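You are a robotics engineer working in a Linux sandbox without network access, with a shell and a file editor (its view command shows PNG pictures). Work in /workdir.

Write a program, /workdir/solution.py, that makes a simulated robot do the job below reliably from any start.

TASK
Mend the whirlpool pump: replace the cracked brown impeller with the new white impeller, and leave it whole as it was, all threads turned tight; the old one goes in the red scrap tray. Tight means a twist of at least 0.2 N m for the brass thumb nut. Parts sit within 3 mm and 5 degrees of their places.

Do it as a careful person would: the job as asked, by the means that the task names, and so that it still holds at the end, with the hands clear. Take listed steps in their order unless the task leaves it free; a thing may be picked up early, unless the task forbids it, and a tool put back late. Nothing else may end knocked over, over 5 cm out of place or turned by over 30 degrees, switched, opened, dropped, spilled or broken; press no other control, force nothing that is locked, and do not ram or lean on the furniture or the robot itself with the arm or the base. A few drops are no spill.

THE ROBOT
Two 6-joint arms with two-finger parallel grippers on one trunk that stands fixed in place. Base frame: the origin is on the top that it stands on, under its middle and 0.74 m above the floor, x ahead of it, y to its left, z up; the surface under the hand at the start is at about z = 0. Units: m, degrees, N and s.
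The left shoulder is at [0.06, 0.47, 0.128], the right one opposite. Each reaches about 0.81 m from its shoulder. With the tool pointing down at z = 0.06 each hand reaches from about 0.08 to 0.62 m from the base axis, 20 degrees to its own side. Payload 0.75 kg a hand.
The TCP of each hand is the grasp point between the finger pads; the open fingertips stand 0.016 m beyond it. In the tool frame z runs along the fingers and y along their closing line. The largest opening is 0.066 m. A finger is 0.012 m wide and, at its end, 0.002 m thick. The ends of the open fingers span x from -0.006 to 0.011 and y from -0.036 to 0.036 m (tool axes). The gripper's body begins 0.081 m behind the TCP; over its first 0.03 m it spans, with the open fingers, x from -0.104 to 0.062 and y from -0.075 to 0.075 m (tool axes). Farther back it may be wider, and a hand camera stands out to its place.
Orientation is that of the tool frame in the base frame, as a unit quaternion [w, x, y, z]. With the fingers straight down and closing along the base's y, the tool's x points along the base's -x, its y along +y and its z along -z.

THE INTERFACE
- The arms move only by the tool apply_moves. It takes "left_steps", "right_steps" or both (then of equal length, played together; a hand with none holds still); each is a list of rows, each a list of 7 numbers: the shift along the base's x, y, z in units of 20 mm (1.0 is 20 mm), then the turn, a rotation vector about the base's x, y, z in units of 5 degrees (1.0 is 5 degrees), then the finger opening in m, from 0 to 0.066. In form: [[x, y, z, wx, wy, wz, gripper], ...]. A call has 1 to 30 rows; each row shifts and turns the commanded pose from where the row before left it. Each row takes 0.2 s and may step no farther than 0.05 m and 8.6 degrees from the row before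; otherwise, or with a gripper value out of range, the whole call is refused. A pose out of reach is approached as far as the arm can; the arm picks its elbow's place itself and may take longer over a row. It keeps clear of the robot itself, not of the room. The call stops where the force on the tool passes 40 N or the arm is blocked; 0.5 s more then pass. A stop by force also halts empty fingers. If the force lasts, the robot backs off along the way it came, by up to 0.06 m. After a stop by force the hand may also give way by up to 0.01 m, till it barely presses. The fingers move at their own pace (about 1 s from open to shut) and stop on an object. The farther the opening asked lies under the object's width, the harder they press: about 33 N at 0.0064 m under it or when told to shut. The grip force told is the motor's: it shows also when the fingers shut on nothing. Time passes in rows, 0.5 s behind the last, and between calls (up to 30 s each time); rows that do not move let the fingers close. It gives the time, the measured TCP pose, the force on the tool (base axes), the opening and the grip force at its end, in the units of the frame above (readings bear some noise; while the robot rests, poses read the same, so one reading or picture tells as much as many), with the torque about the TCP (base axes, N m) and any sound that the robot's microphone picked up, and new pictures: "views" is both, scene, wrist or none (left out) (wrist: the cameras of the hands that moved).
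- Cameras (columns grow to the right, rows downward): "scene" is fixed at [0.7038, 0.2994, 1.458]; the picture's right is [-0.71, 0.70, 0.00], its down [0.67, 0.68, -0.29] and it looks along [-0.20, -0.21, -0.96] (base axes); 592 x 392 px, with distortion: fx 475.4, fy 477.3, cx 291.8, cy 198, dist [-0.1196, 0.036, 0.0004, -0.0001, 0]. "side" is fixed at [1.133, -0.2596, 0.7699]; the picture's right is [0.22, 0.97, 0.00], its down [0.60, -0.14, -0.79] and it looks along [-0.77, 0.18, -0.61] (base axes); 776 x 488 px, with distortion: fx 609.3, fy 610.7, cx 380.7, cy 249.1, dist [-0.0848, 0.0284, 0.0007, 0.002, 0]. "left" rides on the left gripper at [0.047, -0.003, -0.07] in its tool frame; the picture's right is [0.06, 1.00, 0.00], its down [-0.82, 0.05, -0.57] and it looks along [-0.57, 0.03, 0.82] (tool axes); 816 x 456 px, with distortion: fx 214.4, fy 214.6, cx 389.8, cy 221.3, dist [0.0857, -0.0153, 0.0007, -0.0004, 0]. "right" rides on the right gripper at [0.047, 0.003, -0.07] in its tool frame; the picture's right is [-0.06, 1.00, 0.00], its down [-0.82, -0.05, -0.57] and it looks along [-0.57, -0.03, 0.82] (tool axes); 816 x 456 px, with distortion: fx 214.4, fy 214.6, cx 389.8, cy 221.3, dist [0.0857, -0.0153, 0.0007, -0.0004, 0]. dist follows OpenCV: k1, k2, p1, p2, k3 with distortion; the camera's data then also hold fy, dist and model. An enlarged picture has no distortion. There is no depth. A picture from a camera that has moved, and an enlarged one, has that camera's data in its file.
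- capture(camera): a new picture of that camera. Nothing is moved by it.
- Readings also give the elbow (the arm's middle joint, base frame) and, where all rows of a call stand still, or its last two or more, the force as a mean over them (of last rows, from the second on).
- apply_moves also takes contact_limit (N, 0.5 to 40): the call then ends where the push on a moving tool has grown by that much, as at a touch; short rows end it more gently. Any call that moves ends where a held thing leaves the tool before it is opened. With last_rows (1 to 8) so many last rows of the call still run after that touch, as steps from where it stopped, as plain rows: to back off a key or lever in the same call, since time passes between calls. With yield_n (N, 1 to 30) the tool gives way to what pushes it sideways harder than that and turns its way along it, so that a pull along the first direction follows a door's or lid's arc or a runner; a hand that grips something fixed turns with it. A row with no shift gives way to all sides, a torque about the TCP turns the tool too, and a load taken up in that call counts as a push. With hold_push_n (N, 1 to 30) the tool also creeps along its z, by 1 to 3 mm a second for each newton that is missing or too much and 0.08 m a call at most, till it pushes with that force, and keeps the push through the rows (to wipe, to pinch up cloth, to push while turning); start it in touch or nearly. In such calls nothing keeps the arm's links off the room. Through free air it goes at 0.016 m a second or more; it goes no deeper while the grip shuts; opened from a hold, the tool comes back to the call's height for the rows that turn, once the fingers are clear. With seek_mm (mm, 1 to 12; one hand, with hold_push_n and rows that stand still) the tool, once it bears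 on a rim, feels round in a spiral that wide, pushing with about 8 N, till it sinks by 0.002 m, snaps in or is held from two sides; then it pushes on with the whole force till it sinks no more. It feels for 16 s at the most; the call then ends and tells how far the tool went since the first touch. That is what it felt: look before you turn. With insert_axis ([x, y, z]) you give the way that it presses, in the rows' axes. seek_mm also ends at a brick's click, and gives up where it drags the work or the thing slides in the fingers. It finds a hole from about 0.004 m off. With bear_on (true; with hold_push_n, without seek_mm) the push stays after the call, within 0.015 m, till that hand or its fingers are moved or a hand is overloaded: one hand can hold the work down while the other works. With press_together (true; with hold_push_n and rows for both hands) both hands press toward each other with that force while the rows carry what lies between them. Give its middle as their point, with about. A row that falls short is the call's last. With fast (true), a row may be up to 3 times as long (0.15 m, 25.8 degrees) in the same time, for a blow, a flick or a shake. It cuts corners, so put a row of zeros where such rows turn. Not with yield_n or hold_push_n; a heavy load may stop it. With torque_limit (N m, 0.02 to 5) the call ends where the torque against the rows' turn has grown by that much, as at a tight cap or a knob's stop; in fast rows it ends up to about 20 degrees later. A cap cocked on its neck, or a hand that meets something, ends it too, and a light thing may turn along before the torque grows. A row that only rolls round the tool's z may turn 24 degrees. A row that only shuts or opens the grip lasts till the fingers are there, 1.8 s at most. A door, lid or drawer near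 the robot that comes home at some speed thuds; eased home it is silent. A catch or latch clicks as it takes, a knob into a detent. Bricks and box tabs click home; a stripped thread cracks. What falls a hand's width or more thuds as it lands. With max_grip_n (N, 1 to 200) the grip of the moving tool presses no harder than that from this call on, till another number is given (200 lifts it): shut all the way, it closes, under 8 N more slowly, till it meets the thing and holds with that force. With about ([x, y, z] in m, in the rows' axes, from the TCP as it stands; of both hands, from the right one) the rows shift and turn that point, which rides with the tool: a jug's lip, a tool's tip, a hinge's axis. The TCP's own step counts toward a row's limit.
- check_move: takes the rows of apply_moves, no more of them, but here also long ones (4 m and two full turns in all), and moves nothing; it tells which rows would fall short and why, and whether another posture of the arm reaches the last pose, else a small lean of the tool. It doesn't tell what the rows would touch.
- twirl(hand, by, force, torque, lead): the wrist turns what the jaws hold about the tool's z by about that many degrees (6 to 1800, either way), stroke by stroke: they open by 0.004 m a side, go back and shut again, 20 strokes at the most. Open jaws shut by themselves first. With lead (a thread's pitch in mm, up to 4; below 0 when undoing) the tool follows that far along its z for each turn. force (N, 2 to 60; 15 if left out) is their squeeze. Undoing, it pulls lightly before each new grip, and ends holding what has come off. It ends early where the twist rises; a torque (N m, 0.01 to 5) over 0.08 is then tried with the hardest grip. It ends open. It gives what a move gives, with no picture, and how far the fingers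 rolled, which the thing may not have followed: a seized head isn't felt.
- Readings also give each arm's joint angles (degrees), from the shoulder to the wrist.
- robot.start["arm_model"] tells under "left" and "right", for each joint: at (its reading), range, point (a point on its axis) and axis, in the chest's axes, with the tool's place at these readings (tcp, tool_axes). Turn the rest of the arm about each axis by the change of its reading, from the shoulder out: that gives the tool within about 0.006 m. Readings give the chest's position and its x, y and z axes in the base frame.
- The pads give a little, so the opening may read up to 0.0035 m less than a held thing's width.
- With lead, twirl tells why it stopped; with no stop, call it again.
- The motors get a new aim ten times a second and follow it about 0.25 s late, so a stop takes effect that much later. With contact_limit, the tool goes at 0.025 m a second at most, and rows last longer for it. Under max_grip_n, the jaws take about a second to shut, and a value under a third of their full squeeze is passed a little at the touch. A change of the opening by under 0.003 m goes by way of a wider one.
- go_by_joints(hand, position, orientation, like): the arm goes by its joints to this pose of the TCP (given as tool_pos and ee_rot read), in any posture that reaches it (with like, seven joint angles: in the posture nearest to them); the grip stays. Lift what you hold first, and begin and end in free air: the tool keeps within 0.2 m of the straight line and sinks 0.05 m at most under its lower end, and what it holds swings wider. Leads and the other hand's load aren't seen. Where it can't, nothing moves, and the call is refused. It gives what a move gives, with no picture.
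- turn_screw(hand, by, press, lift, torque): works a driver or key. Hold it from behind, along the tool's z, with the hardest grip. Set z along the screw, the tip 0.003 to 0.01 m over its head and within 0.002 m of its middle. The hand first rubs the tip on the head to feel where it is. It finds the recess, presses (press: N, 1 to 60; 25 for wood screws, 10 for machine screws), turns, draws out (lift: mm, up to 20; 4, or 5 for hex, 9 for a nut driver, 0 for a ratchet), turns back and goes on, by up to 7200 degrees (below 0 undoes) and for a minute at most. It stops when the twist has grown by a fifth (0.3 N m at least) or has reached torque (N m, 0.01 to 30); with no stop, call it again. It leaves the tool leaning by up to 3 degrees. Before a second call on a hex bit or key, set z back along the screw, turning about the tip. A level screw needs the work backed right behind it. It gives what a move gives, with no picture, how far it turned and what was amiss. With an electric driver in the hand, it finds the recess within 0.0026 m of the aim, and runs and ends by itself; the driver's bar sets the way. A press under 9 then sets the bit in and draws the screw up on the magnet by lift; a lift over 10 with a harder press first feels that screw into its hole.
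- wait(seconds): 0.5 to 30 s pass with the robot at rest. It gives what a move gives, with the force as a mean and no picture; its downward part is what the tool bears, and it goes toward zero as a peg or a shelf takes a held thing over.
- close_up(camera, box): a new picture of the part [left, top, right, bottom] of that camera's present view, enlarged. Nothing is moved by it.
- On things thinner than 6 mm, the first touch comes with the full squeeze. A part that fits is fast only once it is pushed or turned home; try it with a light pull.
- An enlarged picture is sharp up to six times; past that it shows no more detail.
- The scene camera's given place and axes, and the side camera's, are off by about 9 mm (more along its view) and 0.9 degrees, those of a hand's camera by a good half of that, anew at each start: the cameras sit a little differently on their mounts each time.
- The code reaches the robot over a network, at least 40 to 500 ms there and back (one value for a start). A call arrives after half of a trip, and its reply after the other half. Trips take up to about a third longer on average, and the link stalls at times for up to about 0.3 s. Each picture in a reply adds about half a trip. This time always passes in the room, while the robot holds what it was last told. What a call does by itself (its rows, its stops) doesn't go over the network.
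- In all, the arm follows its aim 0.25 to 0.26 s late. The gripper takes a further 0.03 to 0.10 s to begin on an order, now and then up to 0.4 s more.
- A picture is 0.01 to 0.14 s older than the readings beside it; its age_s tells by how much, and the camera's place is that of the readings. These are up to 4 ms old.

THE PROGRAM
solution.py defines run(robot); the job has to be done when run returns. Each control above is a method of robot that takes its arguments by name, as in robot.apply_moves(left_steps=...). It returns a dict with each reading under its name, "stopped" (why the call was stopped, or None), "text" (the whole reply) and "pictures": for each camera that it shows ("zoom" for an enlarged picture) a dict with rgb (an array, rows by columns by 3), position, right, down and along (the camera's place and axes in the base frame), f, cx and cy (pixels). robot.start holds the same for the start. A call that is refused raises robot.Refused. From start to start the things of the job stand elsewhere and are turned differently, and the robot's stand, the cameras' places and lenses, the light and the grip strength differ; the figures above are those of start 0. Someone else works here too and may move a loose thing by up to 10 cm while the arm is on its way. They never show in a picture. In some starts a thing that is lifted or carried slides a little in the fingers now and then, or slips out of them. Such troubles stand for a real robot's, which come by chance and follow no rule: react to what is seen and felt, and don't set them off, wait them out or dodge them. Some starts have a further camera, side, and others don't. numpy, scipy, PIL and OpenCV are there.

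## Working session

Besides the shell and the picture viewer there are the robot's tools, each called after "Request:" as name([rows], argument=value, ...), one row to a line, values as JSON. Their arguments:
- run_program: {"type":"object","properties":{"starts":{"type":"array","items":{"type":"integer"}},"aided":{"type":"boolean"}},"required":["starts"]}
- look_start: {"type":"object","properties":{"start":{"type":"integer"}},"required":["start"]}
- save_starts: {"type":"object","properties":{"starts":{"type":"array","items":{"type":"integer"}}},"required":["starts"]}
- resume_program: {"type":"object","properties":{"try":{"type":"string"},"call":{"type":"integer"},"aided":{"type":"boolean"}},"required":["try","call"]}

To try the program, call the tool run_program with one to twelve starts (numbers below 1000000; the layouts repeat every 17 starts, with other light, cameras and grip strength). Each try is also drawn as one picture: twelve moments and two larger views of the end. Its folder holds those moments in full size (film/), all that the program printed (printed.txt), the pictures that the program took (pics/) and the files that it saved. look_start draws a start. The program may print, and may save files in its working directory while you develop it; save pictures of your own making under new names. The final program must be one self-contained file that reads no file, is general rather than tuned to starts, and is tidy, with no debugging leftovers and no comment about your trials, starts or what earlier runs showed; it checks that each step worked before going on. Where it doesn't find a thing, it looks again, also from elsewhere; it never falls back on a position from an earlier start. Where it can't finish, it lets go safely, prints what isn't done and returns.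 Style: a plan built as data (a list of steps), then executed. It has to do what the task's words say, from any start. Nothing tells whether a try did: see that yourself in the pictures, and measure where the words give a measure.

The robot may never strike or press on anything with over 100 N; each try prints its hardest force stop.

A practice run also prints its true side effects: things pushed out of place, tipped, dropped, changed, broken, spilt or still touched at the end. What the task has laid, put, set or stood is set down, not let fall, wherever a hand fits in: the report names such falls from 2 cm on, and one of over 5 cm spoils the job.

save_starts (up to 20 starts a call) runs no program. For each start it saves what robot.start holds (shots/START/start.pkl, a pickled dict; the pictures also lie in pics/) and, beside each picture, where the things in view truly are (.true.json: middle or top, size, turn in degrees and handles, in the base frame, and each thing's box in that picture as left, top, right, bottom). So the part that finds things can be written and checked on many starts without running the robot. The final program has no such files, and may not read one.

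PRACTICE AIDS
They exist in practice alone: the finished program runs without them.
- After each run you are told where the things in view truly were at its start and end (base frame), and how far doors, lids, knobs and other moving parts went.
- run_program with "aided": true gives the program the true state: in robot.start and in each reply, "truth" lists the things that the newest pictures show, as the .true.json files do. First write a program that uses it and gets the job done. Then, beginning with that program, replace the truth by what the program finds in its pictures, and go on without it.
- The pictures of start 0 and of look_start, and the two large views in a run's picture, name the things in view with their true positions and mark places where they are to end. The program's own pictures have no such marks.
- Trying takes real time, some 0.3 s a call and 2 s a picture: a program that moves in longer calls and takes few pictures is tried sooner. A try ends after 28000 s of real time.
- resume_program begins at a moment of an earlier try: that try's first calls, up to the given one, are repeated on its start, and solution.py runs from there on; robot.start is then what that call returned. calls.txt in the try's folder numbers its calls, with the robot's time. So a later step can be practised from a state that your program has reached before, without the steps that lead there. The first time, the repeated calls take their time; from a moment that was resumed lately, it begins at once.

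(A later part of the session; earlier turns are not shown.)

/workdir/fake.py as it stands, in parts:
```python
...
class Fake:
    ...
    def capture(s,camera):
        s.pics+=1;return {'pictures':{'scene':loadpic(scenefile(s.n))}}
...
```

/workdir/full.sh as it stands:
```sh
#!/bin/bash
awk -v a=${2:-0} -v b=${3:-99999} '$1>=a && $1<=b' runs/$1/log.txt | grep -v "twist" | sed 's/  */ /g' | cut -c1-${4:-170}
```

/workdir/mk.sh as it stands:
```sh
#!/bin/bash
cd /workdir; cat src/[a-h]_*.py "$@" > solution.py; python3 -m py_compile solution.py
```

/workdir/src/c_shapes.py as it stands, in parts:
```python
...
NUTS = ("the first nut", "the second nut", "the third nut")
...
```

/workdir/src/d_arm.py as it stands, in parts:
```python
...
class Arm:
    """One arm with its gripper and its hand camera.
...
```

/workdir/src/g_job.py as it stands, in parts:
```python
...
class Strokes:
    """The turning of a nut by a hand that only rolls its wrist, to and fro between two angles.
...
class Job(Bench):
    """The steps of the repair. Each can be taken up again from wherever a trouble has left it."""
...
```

```bash
cd /workdir; export OMP_NUM_THREADS=1; cat > exp/x6.py <<'E'

# ---- experiment: the strokes on the second nut, a few rows at a time
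_send2=Arm.send;ST={'on':False}
def send2(a,moves):
    if not ST['on']: return _send2(a,moves)
    for k in range(0,len(moves),3):
        _send2(a,moves[k:k+3]);a.robot.capture(camera=a.side)
Arm.send=send2
_lo=Strokes.loosen;ST['n']=0
def lo(s):
    ST['on']=ST['second'];_lo(s)
Strokes.loosen=lo
_un=Job.unscrew
def un(j,nut): ST['second']=nut.name==NUTS[1];_un(j,nut)
Job.unscrew=un
_re=Job.recentre
def re_(j,*a):
    r=_re(j,*a)
    if ST['on']: raise SystemError('end')
    return r
Job.recentre=re_
PLAN=PLAN[:3]
E
./mk.sh exp/dev.py exp/x6.py
```

```text
(no output)
```

Request:
run_program(starts=[159], aided=true)

```text
start 159: the program ran to its end; ended at 419 s after 313 calls; force stops 0; side effects: none; picture: runs/030_start159/film.png
truly, at the start (base frame, m): pump motor middle [0.177, -0.076, 0.081], turned 140.0 degrees; pump cover middle [0.178, -0.076, 0.167], turned 140.0 degrees; new white impeller middle [0.424, -0.154, 0.016], turned 90.0 degrees; brass thumb nut middle [0.127, -0.136, 0.16], turned 140.0 degrees; brass thumb nut middle [0.251, -0.104, 0.16], turned 140.0 degrees; brass thumb nut middle [0.139, -0.009, 0.16], turned 140.0 degrees; cracked brown impeller middle [0.177, -0.076, 0.155], turned 140.0 degrees; scrap top [0.085, 0.121, 0.004], turned 130.0 degrees; pump leaflet middle [0.397, -0.422, 0.133], turned 129.0 degrees; green spares tray middle [0.523, -0.248, 0.007], turned 132.0 degrees
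truly, at the end (base frame, m): pump motor middle [0.107, -0.071, 0.081], turned 110.0 degrees; pump cover middle [0.107, -0.071, 0.167], turned 110.0 degrees; new white impeller middle [0.424, -0.154, 0.016], turned 90.0 degrees; brass thumb nut middle [0.007, -0.271, 0.019], turned -68.0 degrees; brass thumb nut middle [0.157, -0.13, 0.16], turned 110.0 degrees; brass thumb nut middle [0.106, 0.007, 0.163], turned -68.0 degrees; cracked brown impeller middle [0.107, -0.071, 0.155], turned 110.0 degrees; scrap top [0.084, 0.123, 0.004], turned 129.0 degrees; red scrap tray middle [0.084, 0.123, 0.015], turned 129.0 degrees; pump leaflet middle [0.397, -0.422, 0.133], turned 129.0 degrees; yellow t-shirt middle [0.277, -0.644, 0.034]; red t-shirt middle [-0.284, -0.099, 0.034]
find the pump and the things round it
unscrew the first nut and lay it aside
unscrew the second nut and lay it aside
   (call 169, t 274.1)
  the pump is not where it was
end
sim 418.7 real 563 cpu 66
```

```bash
cd /workdir; ./full.sh 030_start159 100 170 200 | cut -c1-190
```

```text
 100 212.7 #24 pump11 0.79 [174.3 -75.9 141.4] y144.8 ax(-0.4,-0.4)
 100 212.7 #25 nut 0.86 [129.9 -12.2 146.9] y124.8 ax(-0.5,-0.3)
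 100 212.7 = see_pump [73.0 -26.5 5.3] y-20.0 ax(0.1,-0.0)
 101 216.7 >r 7 p[126.9 -10.9 212.5] y-77 l1 lag[-3.0 -0.6 3.5] [-0.8 -0.7 -0.3] w45.5 g0 F[0.1, 0.9, 6.0] T-0.02 
 102 219.1 >r 7 p[129.0 -13.4 212.6] y-77 l0 lag[-3.1 -1.5 2.3] [-0.8 -0.6 -0.1] w45.5 g0 F[0.4, 1.7, 5.0] T-0.02 
 104 219.1 #26 nut 0.86 [129.1 -13.3 147.5] y124.8 ax(-0.6,0.3)
 105 221.0 >r 2 p[129.4 -12.7 194.6] y-77 l0 lag[-2.7 -0.8 1.2] [-0.9 -0.5 -0.1] w45.5 g0 F[0.2, 2.1, 4.7] T-0.01 
 106 222.1 >r 2 p[129.2 -13.5 182.5] y-78 l0 lag[-2.9 -1.6 -0.8] [-1.2 -0.5 -0.2] w45.5 g0 F[0.5, 5.3, 5.0] T-0.00 
 108 222.1 #27 nut 0.86 [128.6 -12.7 147.3] y124.8 ax(-0.3,0.4)
 108 222.1 LOOSEN
 109 224.5 >r 3 p[130.8 -13.8 182.2] y-56 l0 lag[-1.3 -1.9 -1.1] [-1.2 -0.9 -0.3] w37.9 g0 F[1.4, 6.3, 4.7] T0.02 
 111 226.2 >r 3 p[129.6 -12.4 177.9] y8 l-0 lag[-2.5 -0.5 -5.4] [-0.7 -0.2 -0.6] w37.9 g0 F[1.5, 11.2, 4.3] T0.03 
 113 227.9 >r 3 p[129.6 -13.4 177.2] y72 l-0 lag[-2.5 -1.5 -6.1] [-0.8 0.7 -0.3] w37.9 g0 F[-0.5, -0.9, -2.8] T0.04 
 115 230.0 >r 3 p[128.7 -13.3 177.3] y78 l-0 lag[-3.4 -1.4 -6.0] [-0.7 1. -0.4] w25.0 g33 F[-1.8, -1.2, 0.4] T-0.04 
 116 230.0 TRUTH nut 134 -11 160 y147 t0
 117 231.7 >r 3 p[129.1 -13.3 177.4] y-264 l0 lag[-3.0 -1.4 -5.9] [-0.7 1.1 -0.4] w25.0 g33 F[-3.3, -9.0, -4.8] T-0.05 
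 118 231.7 TRUTH nut 134 -11 160 y165 t0
 119 233.6 >r 3 p[129.6 -14.0 178.0] y75 l-0 lag[-2.5 -2.1 -5.3] [-0.8 0.9 0.5] w37.9 g0 F[0.2, 3.8, -0.6] T-0.00 
 121 235.4 >r 3 p[131.7 -13.2 176.2] y10 l-1 lag[-0.4 -1.3 -7.1] [-0.7 -0.2 -0.1] w37.9 g0 F[3.7, 15.4, 2.9] T0.02 
 123 237.2 >r 3 p[131.8 -15.8 177.0] y-56 l0 lag[-0.3 -3.9 -6.3] [-1.5 -0.5 0.1] w37.9 g0 F[-1.7, -6.9, -4.3] T-0.00 
 125 238.5 >r 1 p[131.3 -16.0 180.1] y-77 l1 lag[-0.8 -4.1 -3.2] [-1.6 -0.7 0.3] w37.9 g0 F[-2.1, -14.7, -5.1] T-0.06 
 127 240.9 >r 3 p[130.4 -15.0 180.9] y-56 l1 lag[-1.7 -3.1 -2.4] [-1.6 -0.6 -0.4] w25.4 g34 F[-0.5, 2.6, 5.9] T-0.02 
 128 240.9 TRUTH nut 134 -11 160 y-173 t0
 129 242.6 >r 3 p[131.9 -12.0 180.9] y10 l-0 lag[-0.2 -0.1 -2.4] [-0.5 -0.5 -0.7] w25.4 g33 F[2.8, 11.9, 4.3] T-0.05 
 130 242.6 TRUTH nut 134 -11 160 y-106 t0 | tray 85 121 15 y130 t0
 131 244.4 >r 3 p[129.6 -10.0 181.2] y77 l1 lag[-2.5 1.9 -2.1] [ 0.2 0.6 -0.5] w25.3 g33 F[2.0, 13.7, 3.3] T-0.04 
 132 244.4 TRUTH moto 175 -78 81 y141 t0 | nut 134 -11 161 y-36 t0
 133 246.1 >r 3 p[127.3 -10.8 181.8] y-217 l2 lag[-4.8 1.1 -1.5] [-0.5 1.3 -0.3] w25.3 g33 F[-2.0, -5.6, 0.3] T-0.02 
 134 246.1 TRUTH cove 175 -77 167 y141 t0 | nut 248 -103 160 y141 t0 | nut 134 -11 161 y31 t0
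 135 247.7 >r 2 p[126.7 -12.4 181.4] y-173 l2 lag[-5.4 -0.5 -1.9] [-1.2 1. -0.1] w25.2 g33 F[-3.0, -8.5, 0.1] T-0.03 
 136 247.7 TRUTH impe 424 -154 16 y90 t0 | nut 134 -11 161 y76 t0 | impe 175 -78 155 y141 t0
 137 249.8 >r 3 p[130.1 -14.6 181.6] y-194 l1 lag[-2.0 -2.7 -1.7] [-1.7 1. 0.4] w38.0 g0 F[0.2, 0.2, 0.9] T0.03 
 139 251.6 >r 3 p[130.5 -13.1 175.6] y-261 l-0 lag[-1.6 -1.2 -7.7] [-1.1 1. 0.3] w38.0 g0 F[1.4, 7.4, -0.1] T-0.01 
 141 253.2 >r 3 p[132.2 -12.0 173.5] y33 l-1 lag[0.1 -0.1 -9.8] [-0.8 0.3 0. ] w38.0 g0 F[3.3, 15.8, 1.5] T-0.02 
 142 253.2 TRUTH moto 172 -78 81 y143 t0 | cove 172 -78 167 y143 t0 | nut 247 -101 160 y143 t0 | nut 130 -13 161 y77 t0 | impe 172 -78 155 y143 t0
 143 254.9 >r 3 p[131.9 -14.8 173.8] y-33 l0 lag[-0.2 -2.9 -9.5] [-1.7 -0.6 0. ] w38.0 g0 F[-0.1, -2.9, -4.2] T0.01 
 144 254.9 TRUTH nut 7 -271 19 y-68 t0
 145 256.4 >r 2 p[131.5 -16.2 176.4] y-77 l1 lag[-0.6 -4.3 -6.9] [-2.1 -0.4 0.3] w38.0 g0 F[-1.8, -11.3, -8.1] T0.03 
 146 256.4 TRUTH nut 130 -13 161 y76 t0 | tray 85 121 15 y130 t0
 147 258.5 >r 3 p[125.6 -15.2 176.4] y-55 l1 lag[-6.5 -3.3 -6.9] [-2.2 -0.6 0.1] w23.7 g33 F[-2.0, -5.8, -0.9] T-0.02 
 148 258.5 TRUTH nut 130 -13 161 y90 t0
 149 260.3 >r 3 p[126.4 -13.4 176.7] y11 l-1 lag[-5.7 -1.5 -6.6] [-1.1 -0.1 -0.2] w23.7 g33 F[2.1, 14.6, 6.3] T-0.06 
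 150 260.3 TRUTH nut 130 -13 161 y156 t0
 151 262.1 >r 3 p[125.1 -11.9 176.6] y77 l0 lag[-7.0 0.0 -6.7] [-0.5 0.6 0.1] w23.3 g34 F[-1.9, 1.2, 0.4] T-0.01 
 152 262.1 TRUTH nut 246 -101 160 y143 t0 | nut 129 -13 161 y-139 t0
 153 263.8 >r 3 p[122.0 -12.8 177.1] y-216 l1 lag[-10.1 -0.9 -6.2] [-1.3 1.3 0.3] w23.3 g33 F[-4.4, -10.3, -6.3] T-0.02 
 154 263.8 TRUTH moto 171 -78 81 y143 t0 | cove 171 -78 167 y144 t0 | impe 424 -154 16 y90 t0 | nut 129 -13 161 y-73 t0 | impe 171 -78 155 y143 t0
 155 265.2 >r 2 p[121.8 -14.2 177.0] y-172 l2 lag[-10.3 -2.3 -6.3] [-2.2 1.4 0.2] w23.2 g33 F[-5.5, -15.7, -6.4] T0.03 
 156 265.2 TRUTH nut 129 -13 162 y-29 t0
 157 267.1 >r 3 p[130.4 -14.2 178.6] y-194 l1 lag[-1.7 -2.3 -4.7] [-1.8 0.9 0.4] w38.4 g0 F[0.8, 7.5, 3.4] T-0.00 
 159 268.9 >r 3 p[129.8 -12.6 175.9] y-260 l-0 lag[-2.3 -0.7 -7.4] [-1.3 1.1 0.5] w38.4 g0 F[2.4, 14.7, 3.1] T0.01 
 161 270.7 >r 3 p[138.0 -8.6 174.9] y34 l0 lag[5.9 3.3 -8.4] [ 0.4 -0.3 0.6] w37.2 g0 F[7.7, 22.7, -0.1] T0.18 
 162 270.7 TRUTH moto 168 -79 81 y145 t0 | cove 168 -79 167 y146 t0 | nut 244 -99 160 y145 t0 | nut 123 -15 162 y-27 t0 | impe 168 -79 155 y145 t0
 163 272.6 >r 3 p[146.0 -13.0 177.5] y-29 l0 lag[13.9 -1.1 -5.8] [-0.2 -1.4 4.1] w37.7 g0 F[7.7, 6.0, -0.4] T0.97 
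 164 272.6 TRUTH moto 166 -78 82 y145 t1 | cove 166 -78 168 y146 t1 | nut 7 -271 19 y-68 t0 | nut 241 -97 162 y146 t1 | nut 120 -14 162 y-18 t1 | impe 166 -78 156 y145 t1 | tray 85 121 15 y1
 165 274.1 >r 2 p[127.7 -14.2 178.3] y-76 l1 lag[-4.4 -2.3 -5.0] [-1.6 -0.2 1.2] w38.6 g0 F[-2.6, -17.6, -11.4] T0.14 
 166 274.1 TRUTH moto 109 -75 84 y114 t2 | cove 108 -72 170 y115 t2 | impe 424 -154 16 y90 t0 | nut 162 -128 166 y115 t2 | nut 102 6 162 y-27 t2 | impe 108 -72 158 y114 t2
 168 274.1 #28 nut 0.37 [123.0 -19.7 154.0] y124.8 ax(0.3,1.9)
 169 274.1 TRUTH cove 108 -73 170 y115 t2
 169 274.1 #29 pump11 0.36 [143.1 -97.5 129.7] y150.6 ax(0.5,0.5)
 169 274.1 !!TROUBLE the pump is not where it was
 169 274.1 RECOVER
 170 279.0 >r 1 p[135.7 -15.2 178.2] y-77 l1 lag[3.6 -3.3 -5.1] [-1.9 -0.3 0.3] w53.4 g0 F[-1.3, -15.7, -10.8] T0.27 
```

```bash
cd /workdir; wc -l src/*.py; cat src/g_job.py
```

```text
  129 src/a_geom.py
  379 src/b_fit.py
  154 src/c_shapes.py
  268 src/d_arm.py
  263 src/e_room.py
  299 src/f_eyes.py
  360 src/g_job.py
   47 src/h_plan.py
 1899 total


# ---------------------------------------------------------------- handling

SEATED, TIGHT_ENOUGH, TIGHT = 0.13, 0.27, 0.36
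FEELING = [(0, 0, 0), (0, 0, 1), (0, 0, -1), (1, 0, 0), (-1, 0, 0), (0, 1, 0), (0, -1, 0), (0, 0, 2), (0, 0, -2),
           (2, 0, 0), (-2, 0, 0)]


class Strokes:
    """The turning of a nut by a hand that only rolls its wrist, to and fro between two angles.

    Fingers that roll on round a nut which stands still work their way off it, so the last turn goes step by step.
    Loosening and tightening are done about the roll at which a leaning hand sits square on the nut.
    """

    def __init__(self, arm, first, last):
        self.arm, self.start, self.first, self.last = arm, arm.aim, first, last
        self.way, self.idle = np.sign(last - first), [0.05]
        self.square = np.clip(0, min(first, last) + 15, max(first, last) - 15) - 10 * self.way
        self.count = int(np.ceil(300 / abs(last - first)))
        self.round = self.count * abs(last - first)

    def rolls(self, start, end, pace=23.0):
        return np.linspace(start, end, int(np.ceil(abs(end - start) / pace)) + 1)

    def roll(self, rolls, press=0.0):
        """Rolls the shut hand through these angles; gives the torque beyond that of a nut which runs freely."""
        self.arm.send([SHUT, *shifted(rolled(self.start, np.subtract(rolls, self.first)), -UP * press)])
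        if self.arm.width < 0.018:
            raise Trouble("the fingers have no nut between them")
        return self.arm.torque - np.clip(np.median(self.idle), 0, 0.1)

    def regrip(self, start, end):
        self.arm.send([STROKE_GAP, *rolled(self.start, self.rolls(start, end) - self.first)])

    def spin(self, press=0.0):
        """Runs the nut about once round, pressing down by so much."""
        for _ in range(self.count):
            self.roll(self.rolls(self.first, self.last), press)
            self.idle.append(self.arm.torque)
            self.regrip(self.last, self.first)

    def loosen(self):
        end = self.square + 24 * self.way
        self.regrip(self.first, self.square)
        self.roll(self.rolls(self.square, end, 6))
        self.regrip(end, self.first)

    def run_home(self):
        """Turns the nut about once round, unless it meets its seat before; tells whether it does."""
        for _ in range(self.count):
            self.roll([self.first])
            for roll in self.rolls(self.first, self.last)[1:]:
                if self.roll([roll]) > SEATED:
                    self.regrip(roll, self.first)
                    return True
            self.regrip(self.last, self.first)
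        return False

    def draw_tight(self):
        """Turns on in small steps while the torque grows; tells whether the nut is tight, and then stays there."""
        self.regrip(self.first, self.square)
        torques = [self.roll([self.square])]
        for roll in self.square + self.way * np.arange(2, 25, 2):
            torques.append(self.roll([roll]))
            if max(torques) > TIGHT or (len(torques) > 3 and max(torques[-2:]) < max(SEATED, max(torques) - 0.06)):
                break
        if max(torques) < TIGHT_ENOUGH:
            self.regrip(roll, self.first)
        return max(torques) >= TIGHT_ENOUGH


class Job(Bench):
    """The steps of the repair. Each can be taken up again from wherever a trouble has left it."""

    def approach(self, arm, part, facing):
        """Brings the open hand over a part and measures it; tells whether it is about where it was thought to be."""
        self.prepare(arm)
        planned, arm.opening = part.at, part.opening
        self.go(arm, shifted(facing, part.middle + UP * part.rise))
        if part.on_pump is not None:
            self.see_pump(arm, part, 0.03)
        else:
            self.see_part(arm, part, 0.03)
            if not arm.levelled and tilt_of(part.at) < 10:
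                part.at = arm.level(part.at)
        return norm((part.at - planned)[:2, 3]) < 0.025

    def hover(self, arm, part, facing):
        """Holds the fingertips just above a part, exactly over it."""
        for _ in range(4):
            arm.settle(shifted(facing, part.middle + UP * (part.rise - 0.018)))
            self.see_part(arm, part)
            if norm((grip_of(arm.tool)[0] - part.middle)[:2]) < 1.5 * MM:
                return

    def straddle(self, arm, part, facing):
        """Sets the open fingers round a part, coming straight down."""
        for _ in range(3):
            self.hover(arm, part, facing)
            for share in (0.6, 1):
                arm.rise(share * min((part.middle - grip_of(arm.tool)[0])[2], 0))
            self.see_part(arm, part)
            miss = grip_of(arm.tool)[0] - part.middle
            if norm(miss[:2]) < 3 * MM:
                return
            arm.rise(part.rise)
            if miss[2] > 8 * MM:
                break
        raise Trouble(f"the fingers do not get round {part.name}")

    def choose_grip(self, part, goals):
        """The arm and facing to take a part with: for one of the goals if possible, else to lay it better."""
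        if part.lost:
            self.locate(part)
        grips = [(*self.room.best_grip(part, goals, self.arm), part.endwise)
                 for part.endwise in (False, True)[:1 + (60 < tilt_of(part.at) < 120)]]
        _, arm, facing, part.endwise = min(grips, key=lambda grip: grip[0])
        if not arm:
            part.lost = part.on_pump is None
            raise Trouble(f"no arm can take {part.name}")
        return arm, facing

    def preview(self, arm, cover, facing, goals):
        """Measures the pump from the pose in which the hand will bring the cover, and then see little of it."""
        grasp = cover.grasp(shifted(facing, cover.middle))
        cost, goal = self.room.best_goal(arm, cover, grasp, goals)
        if np.isfinite(cost) and goal[2, 3] > DECK / 2:
            self.prepare(arm)
            arm.opening, tool = cover.opening, shifted(goal, UP * 0.04) @ inverse(grasp)
            self.go(arm, tool)
            arm.settle(tool, tries=1)
            self.see_pump(arm, span=0.03)

    def pick(self, part, goals):
        """Takes up a part, if possible in a grip that suits one of the goals."""
        for _ in range(3):
            arm, facing = self.choose_grip(part, goals)
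            if part.name == LID:
                self.preview(arm, part, facing, goals)
            if self.approach(arm, part, facing):
                break
        part.tried += (facing,)
        self.straddle(arm, part, facing)
        arm.send([SHUT])
        if abs(arm.width - part.width) > 0.005:
            raise Trouble(f"the fingers did not close on {part.name}")
        gripped, mounted, part.on_pump, part.tried = arm.aim, part.on_pump, None, ()
        arm.load, arm.grasp = part, part.grasp(arm.tool)
        if mounted is not None:
            rest = NUT_LOOSE if part.shape is NUT else part.seat[2, 3]
            if not arm.pull(0.009, 24) or self.see_pump(arm, part)[2, 3] < rest + 2.5 * MM:
                arm.send(between(arm.aim, gripped, 0.01))
                part.on_pump, part.thread = mounted, 500
                self.let_go(arm)
                raise Trouble(f"{part.name} does not come off")
        arm.rise(part.rise - (0.015 if mounted is not None else 0))

    def let_go(self, arm):
        """Takes the load off the hand, opens it and draws it up."""
        part, arm.load = arm.load, None
        arm.send([pose(arm.leading(arm.tool)[:3, 3], arm.aim[:3, :3]), part.opening])
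        arm.rise(part.rise)

    def put_down(self, arm, goals):
        """Sets the held part down at the best of the goals and sees that it is there."""
        part = arm.load
        cost, goal = self.room.best_goal(arm, part, arm.grasp, goals)
        if not np.isfinite(cost):
            raise Trouble(f"there is no room to put {part.name} down")
        self.go(arm, shifted(goal, UP * part.rise) @ inverse(arm.grasp))
        self.see_load(arm, arm.look())
        arm.follow(between(arm.as_true(arm.aim), shifted(goal, UP * 0.008) @ inverse(arm.grasp), 0.012))
        arm.note_lag()
        if not arm.press(0.033, 4, 3 * MM):
            raise Trouble(f"nothing bears {part.name}")
        self.let_go(arm)
        if tilt_of(goal) < 15:
            self.see_part(arm, part, 0.012)
        else:
            self.locate(part)

    def cost(self, arm, goals):
        return self.room.best_goal(arm, arm.load, arm.grasp, goals)[0]

    def set_aside(self, arm):
        """Sets the held part down on the table."""
        self.put_down(arm, min(self.room.ways_aside(arm.load), key=lambda goals: self.cost(arm, goals)))

    def fetch(self, part, goals):
        """Gets a part into a hand so that it can reach one of the goals, by way of the table if need be; gives the arm."""
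        for _ in range(12):
            arm = self.laden
            if not arm:
                self.pick(part, goals)
                continue
            self.see_load(arm, arm.look())
            if arm.load is part and np.isfinite(self.cost(arm, goals)):
                return arm
            self.set_aside(arm)
        raise Trouble(f"{part.name} can't be brought where it belongs")

    def align(self, part, place, tolerance):
        """Holds the part in the hand at a pose of the pump's frame."""
        arm = self.arm
        for _ in range(4):
            arm.settle(self.room.pump @ place @ inverse(arm.grasp), tolerance, 4)
            miss = (self.see_pump(arm, part) - place)[:3, 3]
            if norm(miss[:2]) < tolerance and abs(miss[2]) < 3 * MM:
                return

    def slip_on(self, part, tip, rest, force, play):
        """Lowers a part over its studs or its shaft, from their tip to where it rests, and leaves it there.

        Where it meets the tip instead, it feels round in steps of the play that it has.
        """
        room = self.room
        arm = self.fetch(part, room.seats(part))
        _, goal = room.best_goal(arm, part, arm.grasp, room.seats(part))
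        seat = shifted(inverse(room.pump) @ goal, -UP * part.seat[2, 3])
        self.go(arm, room.pump @ shifted(seat, UP * (tip + 0.03)) @ inverse(arm.grasp))
        self.see_pump(arm, part, 0.03)
        for ahead, left, round_about in FEELING:
            yaw = grip_of(inverse(room.pump) @ arm.tool)[1]
            place = shifted(seat, play * (ahead * heading(yaw) + left * heading(yaw + 90)) + UP * (tip + 0.006))
            self.align(part, place @ upright((0, 0, 0), round_about * play / MM), play / 2)
            arm.press(tip - rest + 0.022, force)
            height = self.see_pump(arm, part)[2, 3]
            if height < tip - 0.003 and height > rest + 0.002:
                arm.press(height - rest + 0.005, force / 2)
                height = self.see_pump(arm, part)[2, 3]
            if height < rest + 0.004:
                part.on_pump = shifted(seat, UP * rest)
                self.let_go(arm)
                return
            arm.rise(tip - height + 0.03)
        raise Trouble(f"{part.name} does not go on")

    def check_seat(self, part):
        """Sees that a part sits in its place on the pump."""
        seen = inverse(part.on_pump) @ self.see_pump(self.arm, part)
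        if norm(seen[:3, 3]) > 2.2 * MM or tilt_of(seen) > 3.5 or abs(yaw_of(seen)) > 4:
            part.on_pump = part.on_pump @ seen
            raise Trouble(f"{part.name} does not sit right")

    def set_round(self, nut, way):
        """Sets the open fingers round a nut, ready to turn it counterclockwise (1) or clockwise (-1)."""
        for _ in range(3):
            arm, facing, *rolls = self.room.stance(nut)
            first, last = rolls[::way]
            facing, = rolled(facing, [first])
            if self.approach(arm, nut, facing):
                break
        self.straddle(arm, nut, facing)
        return Strokes(arm, first, last)

    def recentre(self, nut, strokes):
        """Measures how high a nut is screwed, and brings the hand back to its middle."""
        self.see_part(strokes.arm, nut, 0.006)
        miss = grip_of(strokes.arm.tool)[0] - nut.middle
        strokes.start = shifted(strokes.start, -np.clip(miss * [0.7, 0.7, 0.5], -3 * MM, 3 * MM))
        strokes.arm.send([strokes.start])
        return nut.on_pump[2, 3]

    def unscrew(self, nut):
        strokes = self.set_round(nut, 1)
        height = nut.on_pump[2, 3]
        for count in range(16):
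            if count % 3 == 0 and height < NUT_LOOSE - 4 * MM:
                strokes.loosen()
            strokes.spin()
            nut.thread -= strokes.round
            height = self.recentre(nut, strokes)
            if height < NUT_LOOSE - 2 * MM:
                nut.thread = max(nut.thread, 360)
            if nut.thread <= 0:
                break
        self.leave(nut)

    def tighten(self, nut):
        strokes = self.set_round(nut, -1)
        height, tight = nut.on_pump[2, 3], False
        for count in range(1, 13):
            seated = False
            if height > NUT_TIGHT + 1.7 * MM and count * strokes.round < 2000:
                strokes.spin(3 * MM * (height > NUT_LOOSE - 1.5 * MM))
            else:
                seated = strokes.run_home()
            height = self.recentre(nut, strokes)
            tight = seated and strokes.draw_tight()
            if tight:
                break
        self.leave(nut)
        height = self.see_pump(strokes.arm, nut, 0.008)[2, 3]
        if not tight or height > NUT_TIGHT + 2.5 * MM:
            nut.thread = 400 + (NUT_LOOSE - height) / MM * 400
            raise Trouble(f"{nut.name} does not screw down")

    def leave(self, nut):
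        self.arm.send([nut.opening])
        self.arm.rise(nut.rise)

    # ---- the steps of the plan

    def lay_aside(self, name):
        part = self.parts[name]
        if part.on_pump is not None and part.thread > 0 and part.shape is NUT:
            self.unscrew(part)
        if not self.laden:
            self.pick(part, self.room.spots(part))
        self.see_load(self.arm, self.arm.look())
        self.set_aside(self.arm)

    def scrap(self, name):
        part, room = self.parts[name], self.room
        self.fetch(part, room.in_tray())
        self.find_tray()
        self.put_down(self.fetch(part, room.in_tray()), room.in_tray())
        self.find_tray()
        if norm((part.at - room.tray)[:2, 3]) > 0.045 or tilt_of(part.at) > 12:
            raise Trouble(f"{name} does not lie in the tray")

    def fit_impeller(self, name):
        part = self.parts[name]
        self.slip_on(part, SHAFT_TIP, part.seat[2, 3], 20, 1.4 * MM)
        self.check_seat(part)

    def fit_cover(self, name):
        part = self.parts[name]
        self.slip_on(part, STUD_TIP, 0.0, 8, 1.8 * MM)
        self.check_seat(part)

    def screw_on(self, name):
        nut = self.parts[name]
        if nut.on_pump is not None and nut.thread > 0:
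            self.unscrew(nut)
        if nut.on_pump is None:
            self.slip_on(nut, STUD_TIP, NUT_LOOSE, 8, 0.9 * MM)
        self.tighten(nut)

    # ---- after a trouble

    def recover(self):
        """Frees the hand from whatever it touches, and finds the pump again if that is lost."""
        arm = self.arm
        if arm:
            if not arm.load:
                arm.send([min(max(arm.width + 0.015, 0.045), OPEN)])
            arm.rise(0.045)
            if arm.load and (arm.load.name == LID or not self.pump_measured):
                self.set_aside(arm)
        if self.room.pump is not None and not self.pump_measured:
            self.find_pump()

    def give_up(self):
        """Sets down what is still held, and takes the hands away."""
        if self.laden:
            self.set_aside(self.laden)
        self.withdraw()
```

```bash
cd /workdir; cat src/d_arm.py; cat src/h_plan.py
```

```text
# ---------------------------------------------------------------- the arms

OPEN, SHUT, STROKE_GAP = 0.066, 0.0, 0.038
PADS = 7 * MM
RUN_UP = (0.5, -2.2, -2.4, 1.2, 1.6, 1.2)


class Trouble(Exception):
    """A step did not come out as it should."""

    weight = 1


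class Missing(Trouble):
    """A thing was sought all over the table in vain."""

    weight = 3


class NoRoom(Trouble):
    """An arm can't get where it should."""


def grip_pose(point, yaw, lean=0.0):
    """The tool with its pads at a point: fingers down and leaning forward about their closing line, front to yaw."""
    ahead, lean = heading(yaw), np.radians(lean)[..., None]
    left, along = np.cross(UP, ahead), np.sin(lean) * ahead - np.cos(lean) * UP
    columns = np.stack(np.broadcast_arrays(np.cross(left, along), left, along, point - PADS * along), -1)
    return np.concatenate([columns, np.broadcast_to([0, 0, 0, 1], columns.shape[:-2] + (1, 4))], -2)


def grip_of(tool):
    """Point, yaw and lean of a tool pose: the reverse of grip_pose."""
    along, yaw = tool[..., :3, 2], bearing(tool[..., :3, 1]) - 90
    return tool[..., :3, 3] + PADS * along, yaw, np.degrees(np.arctan2(np.sum(along * heading(yaw), -1), -along[..., 2]))


def rolled(tool, rolls):
    """A tool pose rolled about the fingers by these angles, counterclockwise as seen from the wrist."""
    return tool @ np.array([upright((0, 0, 0), -roll) for roll in rolls])


def between(start, end, length=0.03):
    """Evenly spaced poses on the straight way from start (left out) to end, a row apart."""
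    shift, spin = end[:3, 3] - start[:3, 3], turn_vector(end @ inverse(start))
    rolls = norm(shift) < 1e-9 and norm(np.cross(spin, start[:3, 2])) < 1e-6
    count = int(max(1, np.ceil(norm(shift) / length), np.ceil(norm(spin) / (23.5 if rolls else 8.4))))
    return [pose(start[:3, 3] + shift * k / count, turn(spin * k / count) @ start[:3, :3])
            for k in range(1, count + 1)]


def close_up(robot, camera, lens, point, radius):
    """An enlarged picture round a point that is given in the camera's frame."""
    half = np.clip(lens.focal[0] * radius / max(point[2], 0.02), lens.size[1] / 12, lens.size[1] / 2)
    half = half * lens.size / lens.size[1]
    middle = np.clip(lens.project(point), half, lens.size - half)
    box = [int(round(edge)) for edge in (*(middle - half), *(middle + half))]
    return View(robot.close_up(camera=camera, box=box)["pictures"]["zoom"])


class Arm:
    """One arm with its gripper and its hand camera.

    Poses are given as the tool truly stands. The motors' readings are off from that by a small turn, the twist,
    which is measured from the pump, since that stands upright. An aim is a pose as the motors are told it.
    """

    def __init__(self, robot, side):
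        self.robot, self.side = robot, side
        start, model = robot.start, robot.start["arm_model"][side]
        chest = pose(start["chest position"], np.array(start["chest axes"]).T)
        _, self.shoulder, _, elbow, _, wrist, _, tcp = carry(chest, [*model["point"], model["tcp"]])
        self.upper, self.fore, self.palm = norm(elbow - self.shoulder), norm(wrist - elbow), norm(tcp - wrist)
        self.stretch = 0.977 * (self.upper + self.fore)
        self.parking = grip_pose([self.shoulder[0] + 0.24, self.shoulder[1], 0.325], 0.0, 15.0)
        self.twist, self.lag = np.eye(3), np.zeros(6)
        self.load, self.grasp, self.calibrated, self.levelled = None, None, False, False
        self.note(start)
        self.aim, self.opening = self.read, OPEN
        self.lens = View(start["pictures"][side])
        self.mount = inverse(self.read) @ self.lens.pose

    def note(self, reply):
        w, x, y, z = reply[self.side + "_ee_rot"]
        self.read = pose(reply[self.side + "_tool_pos"], Rotation.from_quat([x, y, z, w]).as_matrix())
        self.width, self.push = reply[self.side + "_width"], reply[self.side + "_force"][2]
        self.torque = -np.dot(reply[self.side + "_wrist_torque"], self.read[:3, 2])
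        self.reply = reply

    # ---- where the arm is and what it can reach

    def waist(self, at):
        return turn(UP * bearing(at[:3, 3] - self.shoulder))

    def as_true(self, at):
        return pose(at[:3, 3], self.waist(at) @ self.twist @ self.waist(at).T @ at[:3, :3])

    def as_read(self, at):
        return pose(at[:3, 3], self.waist(at) @ self.twist.T @ self.waist(at).T @ at[:3, :3])

    @property
    def tool(self):
        return self.as_true(self.read)

    @property
    def camera(self):
        return self.tool @ self.mount

    def level(self, at):
        """Corrects the twist by a thing, seen at this pose, that truly stands upright; gives its pose anew."""
        in_tool = inverse(self.tool) @ at
        axis = self.waist(self.read).T @ (self.read @ in_tool)[:3, 2]
        self.twist, self.levelled = turn_onto(axis, UP), True
        return self.tool @ in_tool

    def skeleton(self, tools):
        """Elbow, wrist and the six joint axes for a stack of tool poses."""
        wrist = tools[..., :3, 3] - self.palm * tools[..., :3, 2]
        span = wrist - self.shoulder
        length = lengths(span)[..., None]
        side = unit(np.cross(UP, span))
        ahead = np.minimum((self.upper ** 2 - self.fore ** 2 + length ** 2) / (2 * length), self.upper)
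        elbow = self.shoulder + (ahead * span + np.sqrt(self.upper ** 2 - ahead ** 2) * np.cross(span, side)) / length
        fore = unit(wrist - elbow)
        return elbow, wrist, (UP, side, side, fore, unit(np.cross(fore, tools[..., :3, 2])), tools[..., :3, 2])

    def strain(self, tools):
        """How awkward tool poses are for the arm; infinite where a joint would come near its end."""
        _, wrist, (_, side, _, fore, bend, along) = self.skeleton(tools)
        spare = self.stretch - lengths(wrist - self.shoulder)
        pitch, swivel = angle_between(fore, along), angle_between(bend, side)
        roll = angle_between(bend, tools[..., :3, 1])
        fine = ((spare > -1e-6) & (lengths((wrist - self.shoulder)[..., :2]) > 0.15)
                & (pitch > 14) & (pitch < 120) & (swivel < 100) & (roll < 166))
        return np.where(fine, 40 * excess(0.04 - spare) + (swivel / 50) ** 2 + (roll / 80) ** 2, np.inf)

    def in_reach(self, tools):
        """The poses, drawn in toward the shoulder as far as the arm's length asks."""
        span = tools[..., :3, 3] - self.palm * tools[..., :3, 2] - self.shoulder
        widest = np.sqrt(excess(self.stretch ** 2 - span[..., 2] ** 2))
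        return shifted(tools, -excess(lengths(span[..., :2]) - widest)[..., None] * heading(bearing(span)))

    # ---- moving

    def send(self, moves):
        """Plays aims and finger openings in their order, and keeps track of what the hand holds."""
        rows, last, opening = [], self.aim, self.opening
        for move in moves:
            if np.isscalar(move):
                opening, move = move, last
            for aim in between(last, self.in_reach(move)):
                step = offset(aim, last) / [0.02, 0.02, 0.02, 5, 5, 5]
                rows.append((aim, [*step.tolist(), float(opening)]))
                last = aim
        for first in range(0, len(rows), 30):
            aims, steps = zip(*rows[first:first + 30])
            self.note(self.robot.apply_moves(**{self.side + "_steps": list(steps)}))
            stopped = self.reply["stopped"] or ""
            self.aim, self.opening = self.read if stopped else aims[-1], steps[-1][-1]
            if self.load:
                part = self.load
                part.at = self.tool @ self.grasp
                if self.width < 0.5 * part.width or "left the tool" in stopped:
                    self.load, part.lost = None, True
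                    raise Trouble(f"{part.name} slipped out of the fingers")
            if stopped:
                raise Trouble(f"the {self.side} arm was {stopped}")

    def follow(self, poses):
        self.send([self.as_read(at) for at in poses])

    def rise(self, height):
        self.send(between(self.aim, shifted(self.aim, UP * height), 0.01))

    def press(self, depth, force, step=2.5 * MM):
        """Goes on down by up to depth, till the tool bears on something with this force; tells whether it does."""
        free = self.push
        for _ in range(int(np.ceil(depth / step))):
            self.rise(-step)
            if self.push - free > force or "snap" in self.reply["text"]:
                return True
        return False

    def pull(self, height, force):
        """Draws the tool up by height, unless it is held back with this force; tells whether it got there."""
        start = self.read[2, 3]
        for _ in range(9):
            self.rise(6 * MM)
            if -self.push > force or self.read[2, 3] - start > height:
                break
        return -self.push <= force

    def leading(self, target):
        """The aim that brings the tool to a target if it lags as it does when it is lowered."""
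        return displaced(self.as_read(target), self.lag)

    def note_lag(self, weight=1.0):
        self.lag += weight * (offset(self.aim, self.read) - self.lag)

    def run_up(self, aim):
        """The moves that end at an aim with each joint eased in from the same side as always.

        Friction holds each joint anywhere within a band, so the tool's place depends on where it comes from. The
        sides are those from which the joints come when the tool is lowered.
        """
        elbow, wrist, axes = self.skeleton(aim)
        points, moves = (self.shoulder, self.shoulder, elbow, wrist, wrist, wrist), []
        for share in (1, 1, 0.6, 0.33, 0.16, 0.06, 0):
            back = np.eye(4)
            for point, axis, angle in zip(points, axes, RUN_UP):
                back = back @ pose(point, turn(axis * angle * share)) @ pose(-point)
            moves.append(back @ aim)
        return moves

    def settle(self, target, tolerance=MM, tries=2):
        """Brings the tool exactly to a pose close by: the lag of one run is taken up in the next."""
        for _ in range(tries):
            self.send(self.run_up(self.leading(target)))
            miss = self.read[:3, 3] - target[:3, 3]
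            self.note_lag(1.0 if norm(miss) > 2.5 * MM else 0.6)
            if norm(miss[:2]) < tolerance and abs(miss[2]) < 3 * MM:
                return

    # ---- seeing

    def look(self, point=None, radius=0.03):
        """A picture of the hand camera with the fingers masked; with a point, also an enlarged one round that."""
        self.lens = View(self.robot.capture(camera=self.side)["pictures"][self.side])
        views = [self.lens]
        if point is not None:
            views.append(close_up(self.robot, self.side, self.lens, carry(inverse(self.camera), point), radius))
        for view in views:
            for side in (-1, 1):
                view.hide(carry(inverse(self.mount), finger_outline(self.width, side)))
        return views

    def mask(self, views, shape, at):
        """Masks a thing at this pose in the pictures."""
        for body in moved(shape, inverse(self.camera) @ at):
            for radius, low, high in body.drums:
                for view in views:
                    view.hide(carry(body.place, np.vstack([circle(radius, low), circle(radius, high)])))

    def fit(self, views, shape, guess, slack):
        """The pose of a shape close to a guess, and the share of its edges that were found."""
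        at, share, count = fit_shape(views, shape, inverse(self.camera) @ guess, np.array(slack, float))
        return self.camera @ at, share * min(1.0, count / 30)

    def find(self, views, shape, guesses, span, slack, keep=4):
        """Like fit, for a shape that lies within span of one of the guesses."""
        base = inverse(self.camera)
        at = find_shape(views, shape, base @ np.array(guesses), base, span, np.array(slack, float), 3, keep)
        return self.fit(views, shape, self.camera @ at, slack)

    def calibrate(self):
        """Measures from the fingertips where the hand camera truly sits."""
        self.lens = View(self.robot.capture(camera=self.side)["pictures"][self.side])
        edges, told = finger_edges(self.width), inverse(self.mount)
        slack = np.array([8, 8, 8, 0.3, 0.3, 0.3])
        guesses = [told @ pose([0, 0, z * MM]) for z in range(-16, 17, 2)]
        at = find_shape([self.lens], edges, guesses, told, 0.016, slack, blur=2, keep=5)
        zoom = close_up(self.robot, self.side, self.lens, carry(at, [0, 0, 0.004]), 0.024)
        at, share, _ = fit_shape([self.lens, zoom], edges, pose(at[:3, 3], told[:3, :3]), slack, (4, 3, 2, 1.5, 1, 1))
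        if share > 0.6:
            self.mount, self.calibrated = inverse(at), True
        return share


# ---------------------------------------------------------------- the plan

PLAN = [
    ("find the pump and the things round it", Job.find_pump),
    *[(f"unscrew {nut} and lay it aside", Job.lay_aside, nut) for nut in NUTS],
    ("lift the cover off and lay it aside", Job.lay_aside, LID),
    ("pull the brown impeller off and put it in the red tray", Job.scrap, OLD),
    ("push the white impeller onto the shaft", Job.fit_impeller, NEW),
    ("put the cover back", Job.fit_cover, LID),
    *[(f"screw {nut} on tight", Job.screw_on, nut) for nut in NUTS],
    ("take the hands away", Job.withdraw),
]
PATIENCE = 6


def attempt(job, action, *arguments):
    """Takes one action; gives the weight of the trouble that it ran into, 0 if it worked."""
    try:
        action(job, *arguments)
    except (Trouble, job.robot.Refused) as trouble:
        print(f"  {trouble}")
        return getattr(trouble, "weight", 1)
    return 0


def carry_out(job, *step):
    """Takes a step, and after a trouble takes it up again; tells whether it got done."""
    patience = PATIENCE
    while patience > 0:
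        trouble = attempt(job, *step)
        if not trouble:
            return True
        patience -= trouble + attempt(job, Job.recover)
    return False


def run(robot):
    job = Job(robot)
    for number, (title, *step) in enumerate(PLAN):
        print(title)
        if not carry_out(job, *step):
            carry_out(job, Job.give_up)
            print("Not done:", "; ".join(title for title, *_ in PLAN[number:]))
            return
    print("The pump is mended.")
```

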